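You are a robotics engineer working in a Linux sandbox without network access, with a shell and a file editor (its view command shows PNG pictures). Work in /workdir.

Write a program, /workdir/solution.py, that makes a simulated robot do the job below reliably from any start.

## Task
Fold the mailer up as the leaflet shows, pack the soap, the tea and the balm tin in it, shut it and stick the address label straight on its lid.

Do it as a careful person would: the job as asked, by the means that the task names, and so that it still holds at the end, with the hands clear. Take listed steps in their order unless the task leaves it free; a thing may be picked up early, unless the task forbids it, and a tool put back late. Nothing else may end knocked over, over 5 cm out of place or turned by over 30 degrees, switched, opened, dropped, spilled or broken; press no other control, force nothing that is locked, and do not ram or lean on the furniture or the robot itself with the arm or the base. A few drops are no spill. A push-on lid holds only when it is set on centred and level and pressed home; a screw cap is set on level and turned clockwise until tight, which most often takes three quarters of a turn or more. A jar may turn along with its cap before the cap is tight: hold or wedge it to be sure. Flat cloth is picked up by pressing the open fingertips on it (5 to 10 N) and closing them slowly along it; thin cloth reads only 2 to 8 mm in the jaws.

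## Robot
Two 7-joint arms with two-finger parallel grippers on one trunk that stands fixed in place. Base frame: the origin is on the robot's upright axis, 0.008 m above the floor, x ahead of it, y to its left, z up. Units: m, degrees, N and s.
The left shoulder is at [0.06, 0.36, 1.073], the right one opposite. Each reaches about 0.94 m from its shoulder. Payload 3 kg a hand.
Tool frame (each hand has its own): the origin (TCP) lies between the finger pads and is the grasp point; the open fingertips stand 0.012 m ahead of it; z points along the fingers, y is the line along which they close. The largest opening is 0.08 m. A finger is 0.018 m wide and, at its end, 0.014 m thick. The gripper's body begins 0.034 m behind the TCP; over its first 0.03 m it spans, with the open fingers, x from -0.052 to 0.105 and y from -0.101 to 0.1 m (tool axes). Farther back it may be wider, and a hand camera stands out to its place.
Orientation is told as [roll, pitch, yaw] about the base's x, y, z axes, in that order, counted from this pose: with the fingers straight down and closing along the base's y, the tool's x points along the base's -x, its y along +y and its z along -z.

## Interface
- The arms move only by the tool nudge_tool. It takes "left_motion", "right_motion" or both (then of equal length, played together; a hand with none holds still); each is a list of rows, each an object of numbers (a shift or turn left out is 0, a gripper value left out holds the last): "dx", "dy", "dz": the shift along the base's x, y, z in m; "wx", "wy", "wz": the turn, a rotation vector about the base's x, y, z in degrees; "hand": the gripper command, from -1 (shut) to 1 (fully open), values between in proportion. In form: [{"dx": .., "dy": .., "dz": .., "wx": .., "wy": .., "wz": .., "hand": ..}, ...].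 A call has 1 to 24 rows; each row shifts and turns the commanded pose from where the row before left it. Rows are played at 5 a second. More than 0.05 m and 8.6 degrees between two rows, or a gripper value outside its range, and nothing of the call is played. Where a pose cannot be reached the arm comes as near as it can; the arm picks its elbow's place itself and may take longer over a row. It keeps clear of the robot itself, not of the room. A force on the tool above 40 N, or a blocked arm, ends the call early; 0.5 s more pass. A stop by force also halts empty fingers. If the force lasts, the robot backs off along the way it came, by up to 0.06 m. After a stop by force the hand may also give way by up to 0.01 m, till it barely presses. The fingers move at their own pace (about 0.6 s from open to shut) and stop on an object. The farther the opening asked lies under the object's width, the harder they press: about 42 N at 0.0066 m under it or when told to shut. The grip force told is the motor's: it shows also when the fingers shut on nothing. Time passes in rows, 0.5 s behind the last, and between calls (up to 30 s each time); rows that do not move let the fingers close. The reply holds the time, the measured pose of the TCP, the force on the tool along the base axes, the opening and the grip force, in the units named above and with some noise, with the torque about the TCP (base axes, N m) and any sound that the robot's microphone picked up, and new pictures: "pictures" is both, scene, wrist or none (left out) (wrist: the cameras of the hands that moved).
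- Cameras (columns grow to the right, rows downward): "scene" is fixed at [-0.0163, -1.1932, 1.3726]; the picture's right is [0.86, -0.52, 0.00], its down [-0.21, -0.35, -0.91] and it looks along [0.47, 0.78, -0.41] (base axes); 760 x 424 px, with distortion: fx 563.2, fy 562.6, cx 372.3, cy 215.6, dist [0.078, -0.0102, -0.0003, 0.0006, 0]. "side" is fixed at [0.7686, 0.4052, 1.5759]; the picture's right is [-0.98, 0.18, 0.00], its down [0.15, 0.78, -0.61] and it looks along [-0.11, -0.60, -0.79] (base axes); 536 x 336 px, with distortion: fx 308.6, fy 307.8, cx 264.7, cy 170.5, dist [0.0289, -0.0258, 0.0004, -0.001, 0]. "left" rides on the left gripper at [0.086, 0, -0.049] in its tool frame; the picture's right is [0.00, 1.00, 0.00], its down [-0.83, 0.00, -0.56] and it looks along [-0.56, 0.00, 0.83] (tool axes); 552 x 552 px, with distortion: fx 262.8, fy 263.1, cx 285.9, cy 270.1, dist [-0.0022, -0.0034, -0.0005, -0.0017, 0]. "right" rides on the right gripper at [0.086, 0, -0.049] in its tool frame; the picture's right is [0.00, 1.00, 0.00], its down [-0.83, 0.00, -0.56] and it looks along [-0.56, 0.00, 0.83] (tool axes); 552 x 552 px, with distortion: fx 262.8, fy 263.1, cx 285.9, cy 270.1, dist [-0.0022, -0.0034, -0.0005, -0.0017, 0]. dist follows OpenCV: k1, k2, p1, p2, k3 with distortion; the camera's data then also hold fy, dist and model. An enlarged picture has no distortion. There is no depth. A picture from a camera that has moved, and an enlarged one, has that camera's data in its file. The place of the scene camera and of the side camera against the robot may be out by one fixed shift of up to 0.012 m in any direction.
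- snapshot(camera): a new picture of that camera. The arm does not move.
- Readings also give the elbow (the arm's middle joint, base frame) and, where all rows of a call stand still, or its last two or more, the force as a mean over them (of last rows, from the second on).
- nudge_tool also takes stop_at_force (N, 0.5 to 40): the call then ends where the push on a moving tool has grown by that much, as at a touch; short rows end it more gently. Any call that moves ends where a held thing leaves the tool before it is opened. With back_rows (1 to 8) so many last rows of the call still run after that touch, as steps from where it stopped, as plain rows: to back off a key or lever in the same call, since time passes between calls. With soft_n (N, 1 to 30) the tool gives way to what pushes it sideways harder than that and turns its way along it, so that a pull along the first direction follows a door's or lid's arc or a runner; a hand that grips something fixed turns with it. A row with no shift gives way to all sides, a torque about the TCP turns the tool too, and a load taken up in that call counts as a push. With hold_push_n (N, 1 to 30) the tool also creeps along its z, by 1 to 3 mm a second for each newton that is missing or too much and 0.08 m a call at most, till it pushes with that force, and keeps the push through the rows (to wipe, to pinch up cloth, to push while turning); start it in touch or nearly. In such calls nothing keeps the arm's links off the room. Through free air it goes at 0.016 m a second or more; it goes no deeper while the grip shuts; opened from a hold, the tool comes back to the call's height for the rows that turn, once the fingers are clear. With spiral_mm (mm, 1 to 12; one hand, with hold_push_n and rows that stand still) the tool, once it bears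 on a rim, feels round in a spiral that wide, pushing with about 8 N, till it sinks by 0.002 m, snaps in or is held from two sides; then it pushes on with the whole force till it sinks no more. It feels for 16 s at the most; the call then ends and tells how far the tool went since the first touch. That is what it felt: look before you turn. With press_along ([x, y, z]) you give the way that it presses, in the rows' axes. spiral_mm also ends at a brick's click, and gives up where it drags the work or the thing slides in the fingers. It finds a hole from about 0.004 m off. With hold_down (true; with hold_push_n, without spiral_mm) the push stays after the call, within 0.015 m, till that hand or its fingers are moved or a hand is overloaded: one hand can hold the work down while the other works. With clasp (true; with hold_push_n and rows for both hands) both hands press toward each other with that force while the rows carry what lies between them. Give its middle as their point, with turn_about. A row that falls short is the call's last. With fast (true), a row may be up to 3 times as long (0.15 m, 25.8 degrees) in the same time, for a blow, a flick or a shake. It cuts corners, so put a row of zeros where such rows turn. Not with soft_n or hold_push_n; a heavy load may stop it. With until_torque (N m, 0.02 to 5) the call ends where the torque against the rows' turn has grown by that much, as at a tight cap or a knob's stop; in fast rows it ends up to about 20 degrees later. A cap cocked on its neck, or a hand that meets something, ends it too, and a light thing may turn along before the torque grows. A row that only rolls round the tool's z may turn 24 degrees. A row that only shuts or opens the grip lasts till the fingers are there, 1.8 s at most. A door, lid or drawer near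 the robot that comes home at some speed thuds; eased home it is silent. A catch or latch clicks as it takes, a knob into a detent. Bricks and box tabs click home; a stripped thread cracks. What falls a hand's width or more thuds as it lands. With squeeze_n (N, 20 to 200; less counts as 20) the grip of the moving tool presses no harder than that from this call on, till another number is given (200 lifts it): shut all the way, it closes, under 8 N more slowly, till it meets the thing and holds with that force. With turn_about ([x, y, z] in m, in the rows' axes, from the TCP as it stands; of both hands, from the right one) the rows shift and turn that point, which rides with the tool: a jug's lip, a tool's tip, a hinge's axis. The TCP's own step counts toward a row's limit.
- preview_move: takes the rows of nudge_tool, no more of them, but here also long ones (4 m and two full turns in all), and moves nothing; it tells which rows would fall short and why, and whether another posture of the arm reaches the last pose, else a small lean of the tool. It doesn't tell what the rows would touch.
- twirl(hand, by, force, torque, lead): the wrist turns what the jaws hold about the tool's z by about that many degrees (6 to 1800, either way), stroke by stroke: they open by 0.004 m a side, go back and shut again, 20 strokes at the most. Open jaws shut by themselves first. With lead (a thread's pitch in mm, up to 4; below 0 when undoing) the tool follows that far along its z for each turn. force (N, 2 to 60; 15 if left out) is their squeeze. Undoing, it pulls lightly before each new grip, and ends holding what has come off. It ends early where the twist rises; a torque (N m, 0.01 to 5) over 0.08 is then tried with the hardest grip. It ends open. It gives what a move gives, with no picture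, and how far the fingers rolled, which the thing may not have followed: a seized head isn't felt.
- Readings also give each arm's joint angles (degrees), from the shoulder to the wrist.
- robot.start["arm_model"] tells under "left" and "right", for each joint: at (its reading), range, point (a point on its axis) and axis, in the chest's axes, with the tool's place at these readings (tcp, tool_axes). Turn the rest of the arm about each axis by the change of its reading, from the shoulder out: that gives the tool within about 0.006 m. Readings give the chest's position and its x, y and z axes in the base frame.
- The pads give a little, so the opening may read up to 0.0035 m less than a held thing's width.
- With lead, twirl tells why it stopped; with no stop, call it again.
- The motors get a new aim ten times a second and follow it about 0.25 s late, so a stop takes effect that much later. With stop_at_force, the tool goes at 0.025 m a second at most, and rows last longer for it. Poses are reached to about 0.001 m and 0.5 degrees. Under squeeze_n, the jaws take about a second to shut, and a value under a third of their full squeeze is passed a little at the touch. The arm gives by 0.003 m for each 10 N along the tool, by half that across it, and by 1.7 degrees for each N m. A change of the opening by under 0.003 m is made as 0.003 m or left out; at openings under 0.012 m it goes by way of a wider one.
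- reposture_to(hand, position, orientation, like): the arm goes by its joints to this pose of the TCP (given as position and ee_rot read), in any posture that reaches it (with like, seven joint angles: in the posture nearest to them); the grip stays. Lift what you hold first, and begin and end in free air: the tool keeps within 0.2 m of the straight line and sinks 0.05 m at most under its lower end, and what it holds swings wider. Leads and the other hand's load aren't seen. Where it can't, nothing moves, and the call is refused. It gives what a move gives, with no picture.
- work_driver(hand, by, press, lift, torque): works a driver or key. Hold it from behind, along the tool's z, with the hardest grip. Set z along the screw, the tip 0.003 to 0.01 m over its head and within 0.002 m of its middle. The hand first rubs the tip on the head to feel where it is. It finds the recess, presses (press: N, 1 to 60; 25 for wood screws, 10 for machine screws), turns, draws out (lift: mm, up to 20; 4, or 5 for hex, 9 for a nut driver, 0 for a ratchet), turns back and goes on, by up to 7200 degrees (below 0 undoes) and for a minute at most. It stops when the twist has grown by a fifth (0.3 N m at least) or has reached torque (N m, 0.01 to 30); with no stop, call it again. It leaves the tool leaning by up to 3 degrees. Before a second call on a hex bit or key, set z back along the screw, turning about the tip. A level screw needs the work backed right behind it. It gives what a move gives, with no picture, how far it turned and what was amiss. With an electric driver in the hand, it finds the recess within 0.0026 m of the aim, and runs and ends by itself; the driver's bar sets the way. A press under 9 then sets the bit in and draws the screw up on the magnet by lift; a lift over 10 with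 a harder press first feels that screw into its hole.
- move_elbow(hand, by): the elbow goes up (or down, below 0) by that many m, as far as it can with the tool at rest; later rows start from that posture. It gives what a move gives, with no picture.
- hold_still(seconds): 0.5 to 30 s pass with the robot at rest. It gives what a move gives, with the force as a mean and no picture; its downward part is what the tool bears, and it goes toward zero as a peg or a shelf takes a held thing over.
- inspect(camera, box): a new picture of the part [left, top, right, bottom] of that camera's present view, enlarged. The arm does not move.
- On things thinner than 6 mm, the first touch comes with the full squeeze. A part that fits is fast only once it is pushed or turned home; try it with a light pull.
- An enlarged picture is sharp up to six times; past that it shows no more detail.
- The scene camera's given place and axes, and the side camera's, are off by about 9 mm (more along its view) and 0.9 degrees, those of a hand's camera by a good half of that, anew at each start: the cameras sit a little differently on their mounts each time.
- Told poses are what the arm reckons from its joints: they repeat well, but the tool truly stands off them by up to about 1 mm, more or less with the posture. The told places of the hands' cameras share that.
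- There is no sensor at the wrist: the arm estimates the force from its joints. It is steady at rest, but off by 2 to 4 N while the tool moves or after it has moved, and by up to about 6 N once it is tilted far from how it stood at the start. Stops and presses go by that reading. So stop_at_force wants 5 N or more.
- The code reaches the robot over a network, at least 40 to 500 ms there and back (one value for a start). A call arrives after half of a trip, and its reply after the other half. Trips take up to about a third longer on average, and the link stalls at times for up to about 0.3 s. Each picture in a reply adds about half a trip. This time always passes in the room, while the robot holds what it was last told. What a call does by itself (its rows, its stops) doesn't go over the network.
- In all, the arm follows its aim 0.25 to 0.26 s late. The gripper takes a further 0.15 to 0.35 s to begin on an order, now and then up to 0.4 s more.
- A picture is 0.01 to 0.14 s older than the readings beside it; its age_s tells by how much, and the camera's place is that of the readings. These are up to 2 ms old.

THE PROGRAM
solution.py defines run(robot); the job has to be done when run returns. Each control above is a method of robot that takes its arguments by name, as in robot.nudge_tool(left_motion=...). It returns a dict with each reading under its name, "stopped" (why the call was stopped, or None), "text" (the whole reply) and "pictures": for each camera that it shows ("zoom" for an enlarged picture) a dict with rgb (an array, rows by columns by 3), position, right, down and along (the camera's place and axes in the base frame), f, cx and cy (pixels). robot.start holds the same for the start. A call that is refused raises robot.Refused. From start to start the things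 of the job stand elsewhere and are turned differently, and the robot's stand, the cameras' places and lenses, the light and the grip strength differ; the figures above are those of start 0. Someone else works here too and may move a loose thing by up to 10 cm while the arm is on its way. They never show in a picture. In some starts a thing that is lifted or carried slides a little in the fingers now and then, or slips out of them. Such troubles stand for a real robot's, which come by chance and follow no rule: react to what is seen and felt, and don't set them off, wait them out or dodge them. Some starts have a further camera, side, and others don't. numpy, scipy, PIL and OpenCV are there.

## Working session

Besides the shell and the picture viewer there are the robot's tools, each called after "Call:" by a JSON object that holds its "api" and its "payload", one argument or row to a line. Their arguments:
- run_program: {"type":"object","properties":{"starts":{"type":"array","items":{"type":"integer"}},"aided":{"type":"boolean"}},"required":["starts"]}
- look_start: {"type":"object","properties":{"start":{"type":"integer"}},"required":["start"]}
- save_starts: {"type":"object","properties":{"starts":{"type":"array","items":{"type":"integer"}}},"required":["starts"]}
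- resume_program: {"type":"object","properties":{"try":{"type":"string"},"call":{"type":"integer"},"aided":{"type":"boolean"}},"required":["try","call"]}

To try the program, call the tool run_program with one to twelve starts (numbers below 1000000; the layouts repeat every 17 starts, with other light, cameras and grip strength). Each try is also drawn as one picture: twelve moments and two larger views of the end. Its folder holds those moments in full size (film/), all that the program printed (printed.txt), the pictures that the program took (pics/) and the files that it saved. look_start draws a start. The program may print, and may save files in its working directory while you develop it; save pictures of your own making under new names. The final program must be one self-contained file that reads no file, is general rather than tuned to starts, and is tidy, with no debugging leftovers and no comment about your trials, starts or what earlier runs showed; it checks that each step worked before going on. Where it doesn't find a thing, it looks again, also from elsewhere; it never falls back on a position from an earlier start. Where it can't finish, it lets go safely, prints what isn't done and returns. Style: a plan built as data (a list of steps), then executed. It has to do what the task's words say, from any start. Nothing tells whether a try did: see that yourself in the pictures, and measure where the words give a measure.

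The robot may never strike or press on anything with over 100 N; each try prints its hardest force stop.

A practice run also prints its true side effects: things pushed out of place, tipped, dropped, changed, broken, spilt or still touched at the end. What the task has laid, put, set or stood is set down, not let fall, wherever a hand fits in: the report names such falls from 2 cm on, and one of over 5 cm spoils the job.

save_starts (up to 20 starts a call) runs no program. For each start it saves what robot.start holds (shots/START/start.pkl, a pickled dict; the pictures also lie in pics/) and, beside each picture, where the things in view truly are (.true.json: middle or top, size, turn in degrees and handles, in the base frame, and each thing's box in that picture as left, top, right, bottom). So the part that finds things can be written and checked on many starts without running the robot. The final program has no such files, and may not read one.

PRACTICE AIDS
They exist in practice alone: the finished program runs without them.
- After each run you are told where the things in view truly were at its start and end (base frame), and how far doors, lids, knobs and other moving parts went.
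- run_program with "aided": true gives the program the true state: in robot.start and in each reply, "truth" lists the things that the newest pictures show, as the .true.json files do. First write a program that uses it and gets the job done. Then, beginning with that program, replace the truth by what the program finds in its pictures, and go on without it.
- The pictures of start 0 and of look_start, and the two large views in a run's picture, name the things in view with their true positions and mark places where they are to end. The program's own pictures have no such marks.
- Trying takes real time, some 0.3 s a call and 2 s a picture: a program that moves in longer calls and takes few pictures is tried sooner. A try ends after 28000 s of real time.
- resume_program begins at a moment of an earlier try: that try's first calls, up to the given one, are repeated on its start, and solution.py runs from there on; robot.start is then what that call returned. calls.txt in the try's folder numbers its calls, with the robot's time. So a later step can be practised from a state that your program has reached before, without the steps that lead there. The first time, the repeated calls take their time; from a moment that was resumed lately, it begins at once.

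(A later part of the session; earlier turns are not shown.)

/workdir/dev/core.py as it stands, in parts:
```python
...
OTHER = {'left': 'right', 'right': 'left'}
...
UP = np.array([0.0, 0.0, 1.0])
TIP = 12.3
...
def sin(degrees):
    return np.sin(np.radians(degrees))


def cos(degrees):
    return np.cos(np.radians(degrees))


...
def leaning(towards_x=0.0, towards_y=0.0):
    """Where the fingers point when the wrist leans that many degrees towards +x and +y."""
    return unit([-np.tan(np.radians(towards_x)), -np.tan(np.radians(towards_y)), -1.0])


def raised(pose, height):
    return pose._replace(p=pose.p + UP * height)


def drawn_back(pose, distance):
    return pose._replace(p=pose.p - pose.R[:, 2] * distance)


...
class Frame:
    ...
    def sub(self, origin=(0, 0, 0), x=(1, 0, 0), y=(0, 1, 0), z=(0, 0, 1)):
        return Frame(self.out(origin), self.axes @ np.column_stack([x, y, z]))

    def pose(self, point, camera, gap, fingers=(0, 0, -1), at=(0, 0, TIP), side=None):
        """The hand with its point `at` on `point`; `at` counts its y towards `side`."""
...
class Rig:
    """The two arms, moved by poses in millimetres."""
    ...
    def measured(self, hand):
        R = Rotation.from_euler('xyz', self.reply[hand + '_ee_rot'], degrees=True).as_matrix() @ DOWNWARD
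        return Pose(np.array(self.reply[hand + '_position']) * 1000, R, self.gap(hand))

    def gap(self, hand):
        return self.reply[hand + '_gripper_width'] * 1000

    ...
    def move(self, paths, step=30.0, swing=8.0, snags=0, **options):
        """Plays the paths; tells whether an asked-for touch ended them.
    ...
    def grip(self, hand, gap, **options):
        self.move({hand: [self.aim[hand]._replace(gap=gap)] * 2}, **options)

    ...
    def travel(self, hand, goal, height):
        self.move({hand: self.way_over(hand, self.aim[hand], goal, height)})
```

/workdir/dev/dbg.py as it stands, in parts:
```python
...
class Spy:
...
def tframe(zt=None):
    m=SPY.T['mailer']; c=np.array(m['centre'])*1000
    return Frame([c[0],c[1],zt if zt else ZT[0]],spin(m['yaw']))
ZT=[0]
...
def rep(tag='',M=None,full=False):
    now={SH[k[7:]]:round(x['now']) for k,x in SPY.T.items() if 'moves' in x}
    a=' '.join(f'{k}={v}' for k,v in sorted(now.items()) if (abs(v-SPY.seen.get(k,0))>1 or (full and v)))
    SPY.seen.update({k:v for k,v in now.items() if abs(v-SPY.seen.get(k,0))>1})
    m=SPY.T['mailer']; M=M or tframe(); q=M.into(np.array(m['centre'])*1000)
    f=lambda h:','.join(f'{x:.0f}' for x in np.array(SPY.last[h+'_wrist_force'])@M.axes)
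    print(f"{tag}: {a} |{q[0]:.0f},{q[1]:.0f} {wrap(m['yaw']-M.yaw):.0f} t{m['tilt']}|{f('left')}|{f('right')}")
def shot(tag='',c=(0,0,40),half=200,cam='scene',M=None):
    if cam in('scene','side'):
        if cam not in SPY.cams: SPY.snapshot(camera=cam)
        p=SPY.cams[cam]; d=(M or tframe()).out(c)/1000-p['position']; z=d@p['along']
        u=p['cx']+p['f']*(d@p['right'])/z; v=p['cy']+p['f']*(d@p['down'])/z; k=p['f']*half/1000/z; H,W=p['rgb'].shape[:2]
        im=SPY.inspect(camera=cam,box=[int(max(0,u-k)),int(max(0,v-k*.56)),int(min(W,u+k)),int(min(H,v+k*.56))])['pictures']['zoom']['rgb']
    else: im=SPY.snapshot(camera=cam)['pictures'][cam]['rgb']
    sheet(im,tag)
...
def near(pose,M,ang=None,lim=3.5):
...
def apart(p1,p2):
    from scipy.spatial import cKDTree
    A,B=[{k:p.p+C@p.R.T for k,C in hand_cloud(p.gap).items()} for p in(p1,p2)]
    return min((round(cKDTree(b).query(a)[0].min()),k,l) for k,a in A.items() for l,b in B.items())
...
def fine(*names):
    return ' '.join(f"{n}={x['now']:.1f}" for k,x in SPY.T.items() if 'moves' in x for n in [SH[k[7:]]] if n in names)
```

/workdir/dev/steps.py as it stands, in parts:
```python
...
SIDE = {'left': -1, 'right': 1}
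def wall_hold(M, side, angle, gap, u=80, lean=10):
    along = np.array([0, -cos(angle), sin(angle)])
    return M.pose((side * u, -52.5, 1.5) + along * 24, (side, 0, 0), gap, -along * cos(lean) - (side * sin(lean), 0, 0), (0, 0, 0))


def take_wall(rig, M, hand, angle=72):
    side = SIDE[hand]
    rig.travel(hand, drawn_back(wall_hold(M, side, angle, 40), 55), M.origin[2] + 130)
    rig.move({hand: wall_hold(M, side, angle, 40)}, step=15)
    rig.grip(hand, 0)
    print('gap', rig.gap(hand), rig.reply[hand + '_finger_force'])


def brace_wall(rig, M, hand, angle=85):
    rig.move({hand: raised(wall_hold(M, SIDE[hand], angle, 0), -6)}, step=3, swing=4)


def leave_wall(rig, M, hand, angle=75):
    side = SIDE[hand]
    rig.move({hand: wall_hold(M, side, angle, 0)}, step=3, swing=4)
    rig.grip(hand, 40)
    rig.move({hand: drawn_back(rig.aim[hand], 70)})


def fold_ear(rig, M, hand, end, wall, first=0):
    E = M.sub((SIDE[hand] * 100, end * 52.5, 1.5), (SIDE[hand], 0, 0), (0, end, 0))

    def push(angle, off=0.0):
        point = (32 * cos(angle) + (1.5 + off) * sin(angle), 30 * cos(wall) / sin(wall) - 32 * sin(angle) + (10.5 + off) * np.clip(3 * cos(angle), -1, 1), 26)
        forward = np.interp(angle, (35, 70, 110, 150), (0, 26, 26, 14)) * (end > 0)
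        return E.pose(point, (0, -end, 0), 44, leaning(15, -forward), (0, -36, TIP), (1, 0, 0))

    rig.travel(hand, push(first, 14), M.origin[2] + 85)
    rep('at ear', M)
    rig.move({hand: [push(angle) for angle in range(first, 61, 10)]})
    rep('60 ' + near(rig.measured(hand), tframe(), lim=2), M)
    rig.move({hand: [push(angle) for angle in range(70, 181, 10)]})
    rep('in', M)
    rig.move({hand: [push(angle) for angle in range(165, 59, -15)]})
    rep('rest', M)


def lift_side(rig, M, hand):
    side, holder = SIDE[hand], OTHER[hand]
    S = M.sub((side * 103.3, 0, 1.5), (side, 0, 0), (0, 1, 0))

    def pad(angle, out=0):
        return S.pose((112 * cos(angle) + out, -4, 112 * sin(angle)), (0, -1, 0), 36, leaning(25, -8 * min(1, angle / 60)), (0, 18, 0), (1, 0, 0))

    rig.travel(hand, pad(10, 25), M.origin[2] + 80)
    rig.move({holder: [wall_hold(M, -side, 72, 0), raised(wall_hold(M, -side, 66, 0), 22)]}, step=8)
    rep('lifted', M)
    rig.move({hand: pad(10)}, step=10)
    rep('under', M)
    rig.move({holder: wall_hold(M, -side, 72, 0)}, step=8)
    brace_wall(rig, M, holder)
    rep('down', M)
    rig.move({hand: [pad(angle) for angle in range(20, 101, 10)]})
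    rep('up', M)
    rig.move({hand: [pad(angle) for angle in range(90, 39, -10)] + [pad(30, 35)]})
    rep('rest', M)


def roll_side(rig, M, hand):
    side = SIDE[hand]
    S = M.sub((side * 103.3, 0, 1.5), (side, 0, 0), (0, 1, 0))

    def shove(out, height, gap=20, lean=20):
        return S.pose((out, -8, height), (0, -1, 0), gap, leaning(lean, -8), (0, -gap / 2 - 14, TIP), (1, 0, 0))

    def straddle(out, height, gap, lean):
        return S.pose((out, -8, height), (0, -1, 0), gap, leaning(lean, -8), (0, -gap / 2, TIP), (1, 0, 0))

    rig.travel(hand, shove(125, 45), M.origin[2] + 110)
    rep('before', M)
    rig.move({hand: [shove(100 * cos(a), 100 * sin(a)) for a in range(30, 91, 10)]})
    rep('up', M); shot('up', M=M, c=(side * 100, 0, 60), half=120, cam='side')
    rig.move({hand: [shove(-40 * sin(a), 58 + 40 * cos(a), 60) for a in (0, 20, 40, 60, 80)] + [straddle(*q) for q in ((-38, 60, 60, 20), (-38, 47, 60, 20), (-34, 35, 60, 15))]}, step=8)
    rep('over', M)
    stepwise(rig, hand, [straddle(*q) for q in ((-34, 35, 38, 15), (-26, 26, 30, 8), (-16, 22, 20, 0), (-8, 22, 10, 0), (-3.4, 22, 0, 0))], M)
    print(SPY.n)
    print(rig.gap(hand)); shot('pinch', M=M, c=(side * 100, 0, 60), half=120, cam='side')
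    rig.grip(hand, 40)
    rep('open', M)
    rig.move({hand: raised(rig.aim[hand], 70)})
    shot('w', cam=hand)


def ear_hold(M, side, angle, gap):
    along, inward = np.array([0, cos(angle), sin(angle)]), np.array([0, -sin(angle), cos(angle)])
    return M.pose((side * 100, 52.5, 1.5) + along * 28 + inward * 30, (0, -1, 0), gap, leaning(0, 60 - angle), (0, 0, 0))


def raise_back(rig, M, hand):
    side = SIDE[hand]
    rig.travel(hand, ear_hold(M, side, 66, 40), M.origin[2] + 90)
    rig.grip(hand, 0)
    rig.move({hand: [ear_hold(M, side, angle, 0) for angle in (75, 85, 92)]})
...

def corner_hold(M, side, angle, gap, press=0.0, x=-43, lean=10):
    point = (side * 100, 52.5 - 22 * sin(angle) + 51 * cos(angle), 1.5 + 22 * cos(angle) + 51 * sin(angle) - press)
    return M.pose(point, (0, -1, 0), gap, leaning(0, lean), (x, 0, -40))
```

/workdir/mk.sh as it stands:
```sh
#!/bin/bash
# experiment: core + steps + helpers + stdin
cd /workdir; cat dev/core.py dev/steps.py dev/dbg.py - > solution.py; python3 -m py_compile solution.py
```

Call:
{"api": "resume_program", "payload": {
  "try": "060_start15",
  "call": 121,
  "aided": true
}}

```text
start 15: the program ran to its end; ended at 271 s after 13 calls; force stops 0; side effects: order box left front ear is still touched; order box left back ear is still touched; picture: runs/061_start15/film.png
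truly, at the start (base frame, m): mailer middle [0.647, -0.155, 0.733], turned -1.0 degrees; soap middle [0.563, 0.153, 0.743], turned -77.0 degrees; mailer inside top [0.648, -0.151, 0.735], turned -1.0 degrees; tea middle [0.764, 0.209, 0.743], turned -60.0 degrees; balm tin middle [0.639, -0.331, 0.742], turned 17.0 degrees; address label middle [0.814, -0.453, 0.807], turned -118.0 degrees; mailer left front ear middle [0.524, -0.232, 0.733], turned to -0.0 degrees (shut 90.0, open 0.0); mailer left inner wall middle [0.455, -0.153, 0.733], turned to -0.0 degrees (shut 90.0, open 0.0); mailer left wall top middle [0.486, -0.153, 0.733], turned to -0.0 degrees (shut 90.0, open 0.0); mailer left outer wall middle [0.516, -0.153, 0.733], turned to -0.0 degrees (shut 90.0, open 0.0); mailer left lid wing middle [0.538, 0.005, 0.733], turned to 0.0 degrees (shut 90.0, open 0.0); mailer left back ear middle [0.526, -0.075, 0.733], turned to 0.0 degrees (shut 90.0, open 0.0); mailer front wall middle [0.646, -0.235, 0.733], turned to -0.0 degrees (shut 90.0, open 0.0); mailer tuck flap middle [0.651, 0.078, 0.733], turned to -0.0 degrees (shut 90.0, open 0.0); mailer lid middle [0.65, 0.003, 0.733], turned to -0.0 degrees (shut 90.0, open 0.0); mailer back wall middle [0.649, -0.075, 0.733], turned to -0.0 degrees (shut 90.0, open 0.0)
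truly, at the end (base frame, m): mailer middle [0.606, -0.002, 0.733], turned -91.0 degrees; soap middle [0.495, 0.296, 0.743], turned -45.0 degrees; mailer inside top [0.61, -0.002, 0.735], turned -91.0 degrees; tea middle [0.772, 0.238, 0.743], turned -84.0 degrees; balm tin middle [0.639, -0.331, 0.742], turned 17.0 degrees; address label middle [0.814, -0.453, 0.807], turned -118.0 degrees; mailer left front ear middle [0.578, 0.099, 0.759], turned to 89.1 degrees (shut 90.0, open 0.0); mailer left outer wall middle [0.608, 0.129, 0.733], turned to 0.3 degrees (shut 90.0, open 0.0); mailer right wall top middle [0.604, -0.102, 0.79], turned to 69.8 degrees (shut 90.0, open 0.0); mailer left back ear middle [0.639, 0.104, 0.76], turned to 73.6 degrees (shut 90.0, open 0.0); mailer left wall top middle [0.608, 0.16, 0.733], turned to -0.0 degrees (shut 90.0, open 0.0); mailer right inner wall middle [0.604, -0.098, 0.764], turned to 107.2 degrees (shut 90.0, open 0.0); mailer right outer wall middle [0.604, -0.106, 0.761], turned to 89.7 degrees (shut 90.0, open 0.0); mailer right front ear middle [0.575, -0.102, 0.759], turned to 89.5 degrees (shut 90.0, open 0.0); mailer right lid wing middle [0.679, -0.115, 0.836], turned to -1.4 degrees (shut 90.0, open 0.0); mailer left inner wall middle [0.608, 0.19, 0.734], turned to 0.0 degrees (shut 90.0, open 0.0)
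truly, parts that move: mailer left front ear turns from 90 (shut) to 0 (open) degrees: -0 at the start, -0 to 90 on the way, 89.1 at the end; mailer left inner wall turns from 90 (shut) to 0 (open) degrees: -0 at the start, -0 to -0 on the way, 0 at the end; mailer left wall top turns from 90 (shut) to 0 (open) degrees: -0 at the start, -0 to -0 on the way, -0 at the end; mailer left outer wall turns from 90 (shut) to 0 (open) degrees: -0 at the start, -0 to 0.3 on the way, 0.3 at the end; mailer left lid wing turns from 90 (shut) to 0 (open) degrees: 0 at the start, -1.3 to 0 on the way, -1.3 at the end; mailer left back ear turns from 90 (shut) to 0 (open) degrees: 0 at the start, 0 to 76.3 on the way, 73.6 at the end; mailer front wall turns from 90 (shut) to 0 (open) degrees: -0 at the start, -0 to 90.2 on the way, 90.2 at the end; mailer tuck flap turns from 90 (shut) to 0 (open) degrees: -0 at the start, -0 to -0 on the way, -0 at the end
wait 19.3 18.9 RI=68.9 RO=88.9 RT=92.9: B=87 F=90 LBe=73 LFe=89 RBe=89 RFe=89 RI=69 RO=89 RT=93 |0,0 0 t0|3,2,8|-4,-0,2
wait 18.6 17.7 RI=73.3 RO=88.8 RT=89.9: RI=73 RT=90 |0,1 0 t0|4,2,8|-4,-0,2
wait 18.1 16.1 RI=76.3 RO=88.8 RT=87.8: RI=76 RT=88 |0,1 0 t0|3,2,8|-3,-1,2
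lean12 15.3 21.0 RI=91.3 RO=88.9 RT=77.9: RI=91 RT=78 |0,1 0 t0|4,3,7|-4,-2,6
lean18 15.0 21.4 RI=105.9 RO=89.6 RT=69.8: RI=106 RT=70 |0,1 0 t0|4,3,7|-8,-3,7
lean12 12.7 21.4 RI=106.8 RO=89.7 RT=70.0:  |0,1 0 t0|4,2,7|-6,-1,5
lean6 11.1 17.7 RI=107.0 RO=89.7 RT=69.9:  |0,1 0 t0|4,3,7|-5,-1,6
9
open 39.8 0.0 RI=107.3 RO=89.7 RT=69.8:  |-1,0 -1 t0|2,2,8|-0,1,0
end: B=87 F=90 LBe=74 LFe=89 RBe=90 RFe=90 RI=107 RO=90 RT=70 RW=-1 |-1,0 -1 t0|2,3,7|0,-1,-2
```

```bash
cd /workdir
python3 - <<'EOF'
s=open('/workdir/dev/steps.py').read()
a=s.index("def corner_hold"); s=s[:a]+'''def corner_hold(M, side, angle, gap, press=0.0, splay=12):
    v = 52.5 - 22 * sin(angle) + 51 * cos(angle)
    point = (side * (100 + 84 * sin(splay)), v, 1.5 + 22 * cos(angle) + 51 * sin(angle) - press)
    along = np.array([side * sin(splay), cos(splay), 0])
    return M.pose(point, -along, gap, -along * sin(10) - UP * cos(10), (-44, 0, -40))
'''
a=s.index("def roll_side"); b=s.index("def ear_hold")
s=s[:a]+'''def roll_side(rig, M, hand):
    side = SIDE[hand]
    S = M.sub((side * 103.3, 0, 1.5), (side, 0, 0), (0, 1, 0))

    def finger(out, height, gap, lean, y):
        return S.pose((out, -8, height), (0, -1, 0), gap, leaning(lean, -np.interp(height, (20, 40), (2, 8))), (0, y, TIP), (1, 0, 0))

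    def shove(out, height, gap=20):
        return finger(out, height, gap, 20, -gap / 2 - 14)

    def straddle(out, height, gap, lean):
        return finger(out, height, gap, lean, -gap / 2)

    def pinch(width, lean, height=15):
        return finger(1.5, height, 0, lean, width / 2)

    def st(t): rep(f"{t} {rig.gap(hand):.1f} {rig.reply[hand+'_finger_force']} {fine(*[hand[0].upper()+k for k in 'OTI'])} {apart(rig.measured('left'),rig.measured('right'))[0]}",M)
    rig.travel(hand, shove(125, 45), M.origin[2] + 110)
    rig.move({hand: [shove(100 * cos(a), 100 * sin(a)) for a in range(30, 91, 10)]})
    rig.move({hand: [shove(-40 * sin(a), 58 + 40 * cos(a), 60) for a in (0, 20, 40, 60, 80)] + [straddle(*q) for q in ((-38, 60, 60, 20), (-38, 47, 60, 20), (-34, 35, 60, 15))]}, step=8)
    st('over')
    rig.move({hand: [straddle(*q) for q in ((-34, 35, 44, 15), (-27, 24, 36, 12), (-23, 18, 28, 9))]}, step=5)
    st('down')
    for width, lean in ((24, 9), (19, 15), (15, 20), (13, 10), (11, 4), (10, 0)):
        rig.move({hand: pinch(width, lean)}, swing=2); st(lean)
    for height in (10, 6):
        rig.move({hand: pinch(10, 0, height)}, step=2); st(f'h{height}')
    print(SPY.n)
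    rig.move({hand: pinch(10, 0)}, step=3)
    rig.grip(hand, 40)
    rig.move({hand: [finger(18, 15, 40, 10, 20), finger(30, 85, 40, 10, 20)]}); st('end')


'''+s[b:]
open('/workdir/dev/steps.py','w').write(s)
EOF
cat > /tmp/e.py <<'EOF'
def run(robot):
    rig=Rig(Spy(robot)); ZT[0]=731.6
    M=tframe(); rig.aim['right']=raised(rig.aim['right'],-5)._replace(gap=0)
    rig.travel('left',corner_hold(M,-1,72,40,-12),ZT[0]+100)
    rig.move({'left':[corner_hold(M,-1,a,40,p) for a,p in ((72,5),(80,5),(85,5),(90,5))]},step=4)
    rig.grip('left',0); rep(f"{rig.gap('left')} "+near(rig.measured('left'),M),M,True)
    rig.grip('right',30); rig.move({'right':drawn_back(rig.aim['right'],70)}); rep('left go',M); print(SPY.n)
    roll_side(rig,tframe(),'right'); print(SPY.n)
    shot('w', cam='right'); shot('s',M=M,c=(90,0,30),half=120,cam='side')
EOF
./mk.sh < /tmp/e.py
```

```text
(no output)
```

Call:
{"api": "resume_program", "payload": {
  "try": "058_start15",
  "call": 102,
  "aided": true
}}

```text
start 15: the program ran to its end; ended at 255 s after 23 calls; force stops 0; side effects: order box is still touched; order box left front ear is still touched; order box left back ear is still touched; order box left side is still touched; picture: runs/062_start15/film.png
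truly, at the start (base frame, m): mailer middle [0.647, -0.155, 0.733], turned -1.0 degrees; soap middle [0.563, 0.153, 0.743], turned -77.0 degrees; mailer inside top [0.648, -0.151, 0.735], turned -1.0 degrees; tea middle [0.764, 0.209, 0.743], turned -60.0 degrees; balm tin middle [0.639, -0.331, 0.742], turned 17.0 degrees; address label middle [0.814, -0.453, 0.807], turned -118.0 degrees; mailer left front ear middle [0.524, -0.232, 0.733], turned to -0.0 degrees (shut 90.0, open 0.0); mailer left inner wall middle [0.455, -0.153, 0.733], turned to -0.0 degrees (shut 90.0, open 0.0); mailer left wall top middle [0.486, -0.153, 0.733], turned to -0.0 degrees (shut 90.0, open 0.0); mailer left outer wall middle [0.516, -0.153, 0.733], turned to -0.0 degrees (shut 90.0, open 0.0); mailer left lid wing middle [0.538, 0.005, 0.733], turned to 0.0 degrees (shut 90.0, open 0.0); mailer left back ear middle [0.526, -0.075, 0.733], turned to 0.0 degrees (shut 90.0, open 0.0); mailer front wall middle [0.646, -0.235, 0.733], turned to -0.0 degrees (shut 90.0, open 0.0); mailer tuck flap middle [0.651, 0.078, 0.733], turned to -0.0 degrees (shut 90.0, open 0.0); mailer lid middle [0.65, 0.003, 0.733], turned to -0.0 degrees (shut 90.0, open 0.0); mailer back wall middle [0.649, -0.075, 0.733], turned to -0.0 degrees (shut 90.0, open 0.0)
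truly, at the end (base frame, m): mailer middle [0.605, 0.001, 0.733], turned -91.0 degrees; soap middle [0.495, 0.296, 0.743], turned -45.0 degrees; mailer inside top [0.609, 0.001, 0.735], turned -91.0 degrees; tea middle [0.772, 0.238, 0.743], turned -84.0 degrees; balm tin middle [0.639, -0.331, 0.742], turned 17.0 degrees; address label middle [0.814, -0.453, 0.807], turned -118.0 degrees; mailer left front ear middle [0.576, 0.106, 0.759], turned to 77.5 degrees (shut 90.0, open 0.0); mailer left outer wall middle [0.607, 0.132, 0.733], turned to -0.0 degrees (shut 90.0, open 0.0); mailer right wall top middle [0.605, -0.099, 0.789], turned to 80.7 degrees (shut 90.0, open 0.0); mailer left back ear middle [0.637, 0.102, 0.76], turned to 87.1 degrees (shut 90.0, open 0.0); mailer left wall top middle [0.607, 0.163, 0.733], turned to 0.1 degrees (shut 90.0, open 0.0); mailer right outer wall middle [0.604, -0.102, 0.761], turned to 89.5 degrees (shut 90.0, open 0.0); mailer right inner wall middle [0.605, -0.095, 0.762], turned to 98.4 degrees (shut 90.0, open 0.0); mailer right front ear middle [0.575, -0.099, 0.759], turned to 89.5 degrees (shut 90.0, open 0.0); mailer right lid wing middle [0.678, -0.112, 0.836], turned to -1.4 degrees (shut 90.0, open 0.0); mailer right back ear middle [0.635, -0.099, 0.76], turned to 89.4 degrees (shut 90.0, open 0.0)
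truly, parts that move: mailer left front ear turns from 90 (shut) to 0 (open) degrees: -0 at the start, -0 to 90.7 on the way, 77.5 at the end; mailer left inner wall turns from 90 (shut) to 0 (open) degrees: -0 at the start, -0 to -0 on the way, 0 at the end; mailer left wall top turns from 90 (shut) to 0 (open) degrees: -0 at the start, -0 to 0.1 on the way, 0.1 at the end; mailer left outer wall turns from 90 (shut) to 0 (open) degrees: -0 at the start, -0 to 0.1 on the way, -0 at the end; mailer left lid wing turns from 90 (shut) to 0 (open) degrees: 0 at the start, -1.3 to 0 on the way, -1.3 at the end; mailer left back ear turns from 90 (shut) to 0 (open) degrees: 0 at the start, 0 to 87.1 on the way, 87.1 at the end; mailer front wall turns from 90 (shut) to 0 (open) degrees: -0 at the start, -0 to 89.8 on the way, 89.7 at the end; mailer tuck flap turns from 90 (shut) to 0 (open) degrees: -0 at the start, -0 to -0 on the way, -0 at the end
2.9 f+/table 3 f+/base 3 f+/LFe -0x177 f+/LO 0 f-/table 3 f-/base 0 f-/LFe 0 f-/LO 0 body/LFe 2 dark/LBe -1x4 dark/LW -1 wrist/Lid -1 wrist/Tk -1x4: B=89 F=90 LBe=83 LFe=78 RBe=87 RFe=89 RO=32 RT=2 |0,0 0 t0|-3,-0,5|1,-3,12
left go:  |0,0 0 t0|-3,1,4|0,1,-1
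5
over 60.1 1.0 RO=90.4 RT=99.5 RI=27.3 18: LBe=85 RBe=90 RI=27 RO=90 RT=100 |1,-0 -1 t0|-2,1,5|-1,-1,4
down 28.1 1.2 RO=90.2 RT=99.0 RI=58.0 7: RI=58 |1,-0 -1 t0|0,1,4|-1,1,2
9 21.8 21.0 RO=88.9 RT=96.5 RI=63.8 7: RI=64 RT=96 |1,-0 -1 t0|-2,0,6|3,0,-1
15 18.3 20.8 RO=88.8 RT=82.2 RI=84.6 15: RI=85 RT=82 |0,0 -1 t0|-2,1,6|-2,0,1
20 17.6 20.9 RO=89.3 RT=71.9 RI=101.4 21: RI=101 RT=72 |1,-0 -1 t0|-1,1,5|-5,-1,5
10 14.3 21.3 RO=89.3 RT=71.7 RI=101.8 11: LBe=87 |1,-0 0 t0|1,1,5|-2,-0,4
4 12.6 21.2 RO=89.4 RT=71.3 RI=102.8 7: RI=103 |1,-0 0 t0|1,1,4|1,-2,4
0 9.2 21.3 RO=89.8 RT=75.8 RI=104.4 5: B=87 RT=76 |1,-0 0 t0|1,2,4|0,-2,4
h10 9.2 21.1 RO=89.8 RT=75.9 RI=104.4 4:  |1,-0 0 t0|1,2,4|2,-6,16
  >>17 heard: click, click
h6 9.4 20.7 RO=90.1 RT=80.5 RI=99.9 4: RI=100 RT=80 |1,-0 0 t0|1,3,4|3,-10,23
17
end 40.5 0.0 RO=89.5 RT=80.7 RI=98.4 33: RI=98 |1,-1 -1 t0|-1,0,6|-1,-2,0
20
```

```bash
cd /workdir
python3 - <<'EOF'
s=open('/workdir/dev/steps.py').read()
a=s.index("def lift_side"); b=s.index("def roll_side")
s=s[:a]+'''def lift_side(rig, M, hand, wall):
    side, holder = SIDE[hand], OTHER[hand]
    S = M.sub((side * 103.3, 0, 1.5), (side, 0, 0), (0, 1, 0))

    def pad(angle, out=0):
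        return S.pose((115.5 * cos(angle) + out, -4, 115.5 * sin(angle)), (0, -1, 0), 36, leaning(25, -8 * min(1, angle / 60)), (0, 18, 0), (1, 0, 0))

    rig.travel(hand, pad(10, 25), M.origin[2] + 80)
    rig.move({holder: [wall_hold(M, -side, wall, 0), raised(wall_hold(M, -side, wall - 6, 0), 24)]}, step=8)
    rep('lifted', M)
    rig.move({hand: pad(10)}, step=10)
    rep('under', M)
    rig.move({holder: wall_hold(M, -side, wall, 0)}, step=8)
    brace_wall(rig, M, holder, 89)
    rep('down', M)
    rig.move({hand: [pad(angle) for angle in range(20, 101, 10)]})
    rep('up', M)
    rig.move({hand: [pad(angle) for angle in range(90, 39, -10)] + [pad(30, 35)]})
    rep('rest', M)


'''+s[b:]
open('/workdir/dev/steps.py','w').write(s)
EOF
cat > /tmp/e.py <<'EOF'
def run(robot):
    rig=Rig(Spy(robot)); ZT[0]=731.6
    M=tframe(); rig.aim['left']=rig.aim['left']._replace(gap=0)
    rig.grip('left',40); rig.move({'left':raised(rig.aim['left'],70)}); rep('free',M,True)
    rig.travel('left',M.pose((-250,-20,120),(0,-1,0),40),ZT[0]+100)
    take_wall(rig,M,'right',83); rep('taken',M)
    lift_side(rig,M,'left',83); print(SPY.n)
    roll_side(rig,tframe(),'left'); print(SPY.n)
    rig.travel('left',M.pose((-250,-20,150),(0,-1,0),40),ZT[0]+100)
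    leave_wall(rig,M,'right',84); rig.travel('right',M.pose((250,-20,150),(0,-1,0),40),ZT[0]+100); rep('end',M,True); print(SPY.n)
    shot('w', M=M); shot('s',M=M,cam='side')
EOF
./mk.sh < /tmp/e.py
```

```text
(no output)
```

Call:
{"api": "resume_program", "payload": {
  "try": "062_start15",
  "call": 122,
  "aided": true
}}

```text
start 15: the program ran to its end; ended at 317 s after 37 calls; force stops 0; side effects: none; picture: runs/063_start15/film.png
truly, at the start (base frame, m): mailer middle [0.647, -0.155, 0.733], turned -1.0 degrees; soap middle [0.563, 0.153, 0.743], turned -77.0 degrees; mailer inside top [0.648, -0.151, 0.735], turned -1.0 degrees; tea middle [0.764, 0.209, 0.743], turned -60.0 degrees; balm tin middle [0.639, -0.331, 0.742], turned 17.0 degrees; address label middle [0.814, -0.453, 0.807], turned -118.0 degrees; mailer left front ear middle [0.524, -0.232, 0.733], turned to -0.0 degrees (shut 90.0, open 0.0); mailer left inner wall middle [0.455, -0.153, 0.733], turned to -0.0 degrees (shut 90.0, open 0.0); mailer left wall top middle [0.486, -0.153, 0.733], turned to -0.0 degrees (shut 90.0, open 0.0); mailer left outer wall middle [0.516, -0.153, 0.733], turned to -0.0 degrees (shut 90.0, open 0.0); mailer left lid wing middle [0.538, 0.005, 0.733], turned to 0.0 degrees (shut 90.0, open 0.0); mailer left back ear middle [0.526, -0.075, 0.733], turned to 0.0 degrees (shut 90.0, open 0.0); mailer front wall middle [0.646, -0.235, 0.733], turned to -0.0 degrees (shut 90.0, open 0.0); mailer tuck flap middle [0.651, 0.078, 0.733], turned to -0.0 degrees (shut 90.0, open 0.0); mailer lid middle [0.65, 0.003, 0.733], turned to -0.0 degrees (shut 90.0, open 0.0); mailer back wall middle [0.649, -0.075, 0.733], turned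 to -0.0 degrees (shut 90.0, open 0.0)
truly, at the end (base frame, m): mailer middle [0.604, 0.001, 0.733], turned -91.0 degrees; soap middle [0.495, 0.296, 0.743], turned -45.0 degrees; mailer inside top [0.608, 0.001, 0.735], turned -91.0 degrees; tea middle [0.772, 0.238, 0.743], turned -84.0 degrees; balm tin middle [0.639, -0.331, 0.742], turned 17.0 degrees; address label middle [0.814, -0.453, 0.807], turned -118.0 degrees; mailer left lid wing middle [0.676, 0.111, 0.837], turned to -1.2 degrees (shut 90.0, open 0.0); mailer right lid wing middle [0.672, -0.113, 0.837], turned to -1.4 degrees (shut 90.0, open 0.0); mailer left wall top middle [0.606, 0.101, 0.789], turned to 80.3 degrees (shut 90.0, open 0.0); mailer right wall top middle [0.602, -0.099, 0.789], turned to 83.7 degrees (shut 90.0, open 0.0); mailer left outer wall middle [0.606, 0.104, 0.761], turned to 89.6 degrees (shut 90.0, open 0.0); mailer right outer wall middle [0.602, -0.103, 0.761], turned to 89.5 degrees (shut 90.0, open 0.0); mailer left front ear middle [0.576, 0.101, 0.76], turned to 89.5 degrees (shut 90.0, open 0.0); mailer left inner wall middle [0.605, 0.097, 0.762], turned to 98.9 degrees (shut 90.0, open 0.0); mailer right front ear middle [0.572, -0.099, 0.76], turned to 89.4 degrees (shut 90.0, open 0.0); mailer right inner wall middle [0.602, -0.096, 0.762], turned to 95.5 degrees (shut 90.0, open 0.0)
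truly, parts that move: mailer left front ear turns from 90 (shut) to 0 (open) degrees: -0 at the start, -0 to 90.7 on the way, 89.5 at the end; mailer left inner wall turns from 90 (shut) to 0 (open) degrees: -0 at the start, -1.7 to 105 on the way, 98.9 at the end; mailer left wall top turns from 90 (shut) to 0 (open) degrees: -0 at the start, -2.1 to 99.2 on the way, 80.3 at the end; mailer left outer wall turns from 90 (shut) to 0 (open) degrees: -0 at the start, -6.6 to 90.4 on the way, 89.6 at the end; mailer left lid wing turns from 90 (shut) to 0 (open) degrees: 0 at the start, -1.3 to 0 on the way, -1.2 at the end; mailer left back ear turns from 90 (shut) to 0 (open) degrees: 0 at the start, 0 to 90 on the way, 89.5 at the end; mailer front wall turns from 90 (shut) to 0 (open) degrees: -0 at the start, -0 to 89.7 on the way, 89.1 at the end; mailer tuck flap turns from 90 (shut) to 0 (open) degrees: -0 at the start, -0 to -0 on the way, -0 at the end
free: B=88 F=89 LBe=81 LFe=78 LW=-1 RBe=89 RFe=90 RI=98 RO=90 RT=81 RW=-1 |0,0 0 t0|-0,1,-1|-1,-2,0
gap 2.9 20.9
taken: F=86 Lid=-18 |1,0 0 t2|0,2,-0|0,-1,2
lifted: B=96 LO=-4 |1,-1 0 t8|-1,1,3|-0,-2,-2
under: LI=-2 LO=-7 LT=-2 |2,-1 0 t9|-4,0,2|1,-1,-1
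down: B=88 F=88 LI=2 LO=4 LT=3 RT=83 |2,2 0 t0|-5,-0,2|6,-5,13
up: LI=8 LO=90 LT=22 RI=96 |2,2 0 t0|-3,0,2|5,-4,12
rest: LI=0 LO=27 LT=8 |1,2 0 t0|-1,1,2|4,-3,13
13
over 60.2 1.3 LO=90.4 LT=99.2 LI=28.6 48: LBe=90 LFe=90 LI=29 LO=90 LT=99 |-1,-1 0 t0|3,1,5|3,-1,12
down 28.4 0.9 LO=90.1 LT=99.0 LI=57.3 34: LI=57 |-2,-1 0 t0|-0,0,3|3,-1,13
9 22.3 20.6 LO=88.9 LT=96.4 LI=64.0 36: LI=64 LT=96 |-1,-1 0 t0|-4,1,0|3,-1,12
15 18.8 20.6 LO=88.8 LT=83.2 LI=83.1 44: LI=83 LT=83 |-1,-1 0 t0|-3,1,1|4,-1,12
20 18.2 21.1 LO=89.2 LT=73.1 LI=99.2 52: LI=99 LT=73 |-1,-1 1 t0|2,2,4|3,-1,11
10 14.7 20.7 LO=89.2 LT=72.9 LI=99.6 39:  |-1,-1 0 t0|-0,1,4|2,-0,11
4 12.5 21.0 LO=89.5 LT=70.7 LI=103.9 35: LI=104 LT=71 |-1,-1 0 t0|-1,1,6|2,-1,12
0 9.2 20.7 LO=90.0 LT=75.3 LI=105.0 32: LT=75 |-1,-1 0 t0|-1,1,3|3,-0,11
h10 9.4 20.4 LO=90.1 LT=75.5 LI=104.8 32:  |-1,-1 0 t0|-3,-5,15|3,1,10
  >>25 heard: click, click
h6 9.4 21.1 LO=90.4 LT=80.1 LI=100.3 32: LI=100 LT=80 |-1,-1 0 t0|-5,-7,22|3,1,10
25
end 40.5 0.2 LO=89.6 LT=80.3 LI=98.9 66:  |-2,-1 0 t0|-1,1,0|2,1,11
28
end: B=89 F=89 LBe=90 LFe=90 LI=99 LO=90 LT=80 LW=-1 Lid=-19 RBe=89 RFe=89 RI=96 RO=90 RT=84 RW=-1 |0,-1 0 t0|0,2,-2|0,-0,-1
33
```

```bash
cd /workdir
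cat >> dev/steps.py <<'EOF'


def lid_frame(M, angle):
    """On the lid's hinge: y is the lid's outer normal, z runs along the lid; at angle 0 the lid stands upright."""
    return M.sub((0, 53.3, 56.3), (1, 0, 0), (0, cos(angle), sin(angle)), (0, -sin(angle), cos(angle)))


def crease(rig, hand, C, first, reach, lean=0.0):
    """Sweeps a flap round its hinge and pinches it flat. In C the flap starts along z and folds towards -y."""
    camera, fingers = (1, 0, 0), leaning(lean)

    def sweep(angle, off=0.0):
        point = (0, -reach * sin(angle) + (1.5 + off) * cos(angle), reach * cos(angle) + (1.5 + off) * sin(angle))
        return C.pose(point, camera, 46, fingers, (9 * (lean > 0), np.interp(angle, (70, 100), (37, 23)), TIP), (0, -1, 0))

    def pinch(width, gap, height=-30):
        return C.pose((0, 1.5, height), camera, gap, fingers, (9 * (lean > 0), width / 2, TIP), (0, 1, 0))

    return ([sweep(first, 14)], [sweep(angle) for angle in range(first, 136, 9)] + [pinch(32, 32, -28), pinch(20, 20), pinch(8, 0)],
            [pinch(26, 30), pinch(56, 62), pinch(56, 62, 25)])


def fold_tuck(rig, M, hand, lid=-19):
    side = SIDE[hand]
    C = lid_frame(M, lid).sub((side * 40, 0, 101.8), (side, 0, 0))

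    def hold(angle, gap, reach=32):
        along = np.array([0, -sin(angle), cos(angle)])
        return C.pose(along * reach, (1, 0, 0), gap, -along, (0, 0, 0))

    rig.travel(hand, hold(0, 70, 75), M.origin[2] + 240)
    rig.move({hand: hold(0, 70)})
    rig.grip(hand, 0); rep(f'pinched {rig.gap(hand)}', M)
    rig.move({hand: [hold(angle, 0) for angle in range(8, 97, 8)]}); rep(f'bent {rig.gap(hand)} {apart(rig.measured("left"),rig.measured("right"))}', M)
    rig.move({hand: [hold(angle, 0) for angle in range(88, 47, -8)]})
    rig.grip(hand, 40)
    rig.move({hand: hold(48, 40, 80)}); rep('let go', M)
    start, fold, leave = crease(rig, hand, C, 36, 40)
    rig.move({hand: [drawn_back(start[0], 30)] + start}); rep('start', M)
    rig.move({hand: fold[:-3]}, step=8); rep('swept', M)
    rig.move({hand: fold[-3:]}, step=4)
    rig.grip(hand, 0); rep(f'flat {rig.gap(hand)}', M)
    rig.move({hand: leave}, step=8); rep('rest', M)


def fold_wing(rig, M, hand, lid=-19):
    side = SIDE[hand]
    C = lid_frame(M, lid).sub((side * 92.3, 0, 62), (0, 0, 1), (0, 1, 0), (side, 0, 0))
    start, fold, leave = crease(rig, hand, C, 0, 37, 20)
    rig.travel(hand, drawn_back(start[0], 40), M.origin[2] + 220)
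    rig.move({hand: start}); rep('start ' + near(rig.measured(hand), M), M)
    rig.move({hand: fold[:6]}, step=8); rep('45', M)
    rig.move({hand: fold[6:-3]}, step=8); rep(f'swept {apart(rig.measured("left"),rig.measured("right"))}', M)
    rig.move({hand: fold[-3:]}, step=4)
    rig.grip(hand, 0); rep(f'flat {rig.gap(hand)} ' + near(rig.measured(hand), M), M)
    rig.move({hand: leave}, step=8); rep('rest', M)
EOF
python3 - <<'EOF'
s=open('/workdir/dev/steps.py').read()
a=s.index("def take_wall"); b=s.index("def fold_ear")
s=s[:a]+'''def take_wall(rig, M, hand, angle=72, u=80):
    side = SIDE[hand]
    rig.travel(hand, drawn_back(wall_hold(M, side, angle, 40, u), 55), M.origin[2] + 130)
    rig.move({hand: wall_hold(M, side, angle, 40, u)}, step=15)
    rig.grip(hand, 0)
    print('gap', rig.gap(hand), rig.reply[hand + '_finger_force'])


def brace_wall(rig, M, hand, angle=85, u=80):
    rig.move({hand: raised(wall_hold(M, SIDE[hand], angle, 0, u), -6)}, step=3, swing=4)


def leave_wall(rig, M, hand, angle=75, u=80):
    side = SIDE[hand]
    rig.move({hand: wall_hold(M, side, angle, 0, u)}, step=3, swing=4)
    rig.grip(hand, 40)
    rig.move({hand: drawn_back(rig.aim[hand], 70)})


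'''+s[b:]
open('/workdir/dev/steps.py','w').write(s)
EOF
cat > /tmp/e.py <<'EOF'
def run(robot):
    rig=Rig(Spy(robot)); ZT[0]=731.6
    M=tframe()
    take_wall(rig,M,'left',88,70); brace_wall(rig,M,'left',88,70)
    fold_tuck(rig,M,'right'); print(SPY.n); shot('w', M=M,c=(0,0,90))
    rig.travel('right',M.pose((250,0,220),(1,0,0),40),ZT[0]+220)
    leave_wall(rig,M,'left',88,70); M=tframe(); take_wall(rig,M,'left',88,25); brace_wall(rig,M,'left',88,25); print(SPY.n)
    fold_wing(rig,M,'right'); print(SPY.n)
    rep('end',M,True)
    shot('w', M=M,c=(0,0,90)); shot('s',M=M,cam='side')
EOF
./mk.sh < /tmp/e.py
```

```text
(no output)
```

Call:
{"api": "resume_program", "payload": {
  "try": "063_start15",
  "call": 155,
  "aided": true
}}

```text
start 15: the program ran to its end; ended at 385 s after 37 calls; force stops 0; side effects: order box front is still touched; picture: runs/064_start15/film.png
truly, at the start (base frame, m): mailer middle [0.647, -0.155, 0.733], turned -1.0 degrees; soap middle [0.563, 0.153, 0.743], turned -77.0 degrees; mailer inside top [0.648, -0.151, 0.735], turned -1.0 degrees; tea middle [0.764, 0.209, 0.743], turned -60.0 degrees; balm tin middle [0.639, -0.331, 0.742], turned 17.0 degrees; address label middle [0.814, -0.453, 0.807], turned -118.0 degrees; mailer left front ear middle [0.524, -0.232, 0.733], turned to -0.0 degrees (shut 90.0, open 0.0); mailer left inner wall middle [0.455, -0.153, 0.733], turned to -0.0 degrees (shut 90.0, open 0.0); mailer left wall top middle [0.486, -0.153, 0.733], turned to -0.0 degrees (shut 90.0, open 0.0); mailer left outer wall middle [0.516, -0.153, 0.733], turned to -0.0 degrees (shut 90.0, open 0.0); mailer left lid wing middle [0.538, 0.005, 0.733], turned to 0.0 degrees (shut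 90.0, open 0.0); mailer left back ear middle [0.526, -0.075, 0.733], turned to 0.0 degrees (shut 90.0, open 0.0); mailer front wall middle [0.646, -0.235, 0.733], turned to -0.0 degrees (shut 90.0, open 0.0); mailer tuck flap middle [0.651, 0.078, 0.733], turned to -0.0 degrees (shut 90.0, open 0.0); mailer lid middle [0.65, 0.003, 0.733], turned to -0.0 degrees (shut 90.0, open 0.0); mailer back wall middle [0.649, -0.075, 0.733], turned to -0.0 degrees (shut 90.0, open 0.0)
truly, at the end (base frame, m): mailer middle [0.607, 0.007, 0.734], turned -87.0 degrees; soap middle [0.495, 0.296, 0.743], turned -45.0 degrees; tea middle [0.772, 0.238, 0.743], turned -84.0 degrees; address label middle [0.814, -0.453, 0.807], turned -118.0 degrees; mailer front wall middle [0.553, 0.004, 0.76], turned to 88.8 degrees (shut 90.0, open 0.0); mailer right lid wing middle [0.649, -0.097, 0.841], turned to 44.6 degrees (shut 90.0, open 0.0); mailer left front ear middle [0.57, 0.105, 0.76], turned to 89.4 degrees (shut 90.0, open 0.0); mailer left inner wall middle [0.6, 0.103, 0.763], turned to 98.8 degrees (shut 90.0, open 0.0); mailer left outer wall middle [0.6, 0.11, 0.762], turned to 89.6 degrees (shut 90.0, open 0.0); mailer left wall top middle [0.6, 0.107, 0.79], turned to 80.3 degrees (shut 90.0, open 0.0); mailer right wall top middle [0.611, -0.093, 0.79], turned to 83.7 degrees (shut 90.0, open 0.0); mailer back wall middle [0.659, 0.01, 0.763], turned to 89.1 degrees (shut 90.0, open 0.0); mailer left back ear middle [0.63, 0.108, 0.761], turned to 89.5 degrees (shut 90.0, open 0.0); mailer right back ear middle [0.642, -0.092, 0.761], turned to 89.4 degrees (shut 90.0, open 0.0); mailer right outer wall middle [0.612, -0.097, 0.762], turned to 89.5 degrees (shut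 90.0, open 0.0); mailer right inner wall middle [0.612, -0.09, 0.763], turned to 95.5 degrees (shut 90.0, open 0.0)
truly, parts that move: mailer left front ear turns from 90 (shut) to 0 (open) degrees: -0 at the start, -0 to 90.1 on the way, 89.4 at the end; mailer left inner wall turns from 90 (shut) to 0 (open) degrees: -0 at the start, -1.7 to 105 on the way, 98.8 at the end; mailer left wall top turns from 90 (shut) to 0 (open) degrees: -0 at the start, -2.1 to 99.2 on the way, 80.3 at the end; mailer left outer wall turns from 90 (shut) to 0 (open) degrees: -0 at the start, -6.6 to 90.4 on the way, 89.6 at the end; mailer left lid wing turns from 90 (shut) to 0 (open) degrees: 0 at the start, -1.3 to 0 on the way, -1.2 at the end; mailer left back ear turns from 90 (shut) to 0 (open) degrees: 0 at the start, 0 to 90 on the way, 89.5 at the end; mailer front wall turns from 90 (shut) to 0 (open) degrees: -0 at the start, -0 to 91.3 on the way, 88.8 at the end; mailer tuck flap turns from 90 (shut) to 0 (open) degrees: -0 at the start, -0 to 105.4 on the way, 57.6 at the end
gap 2.9 21.2
pinched 2.9: B=89 F=89 LBe=90 LFe=90 LI=99 LO=90 LT=80 Lid=-20 RFe=89 RI=96 RO=90 RT=84 |-0,1 0 t1|-2,-3,15|2,0,-0
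bent 2.9 (34, 'dark', 'body'): Lid=-16 Tk=93 |1,3 0 t0|0,2,11|-2,-3,0
let go: Lid=-19 Tk=47 |1,2 0 t1|-2,-1,14|-0,-1,0
  >>12 right hand out of reach, approached as far as the arm can: row 7 (row 7: the arm is stretched; short by 0.007 m and 3.0 degrees)
start:  |1,2 0 t1|-2,-1,13|2,-1,0
swept: Lid=-23 Tk=96 |1,2 0 t0|-3,-1,13|0,-2,4
flat 0.0: Lid=-37 Tk=105 |1,2 0 t0|-1,-1,13|-1,-3,3
rest: Lid=-20 Tk=58 |1,2 0 t1|-1,-0,11|1,-0,-2
16
gap 2.9 21.0
26
start :  |-0,1 0 t1|-1,-2,14|1,0,-3
45: B=91 F=91 Lid=-7 RW=8 |-0,1 0 t3|-1,-3,14|1,3,-2
swept (101, 'body', 'f-'): Lid=4 RW=75 |-8,6 4 t3|-8,1,15|17,3,1
flat 0.0 : F=89 Lid=2 RW=81 |-15,7 10 t0|-11,5,14|9,-0,10
rest: B=89 RW=45 |-6,3 4 t1|-2,0,12|-1,2,-1
34
end: B=89 F=89 LBe=90 LFe=89 LI=99 LO=90 LT=80 LW=-1 Lid=2 RFe=89 RI=96 RO=90 RT=84 RW=45 Tk=58 |-6,3 4 t1|-2,0,12|-1,2,-1
```

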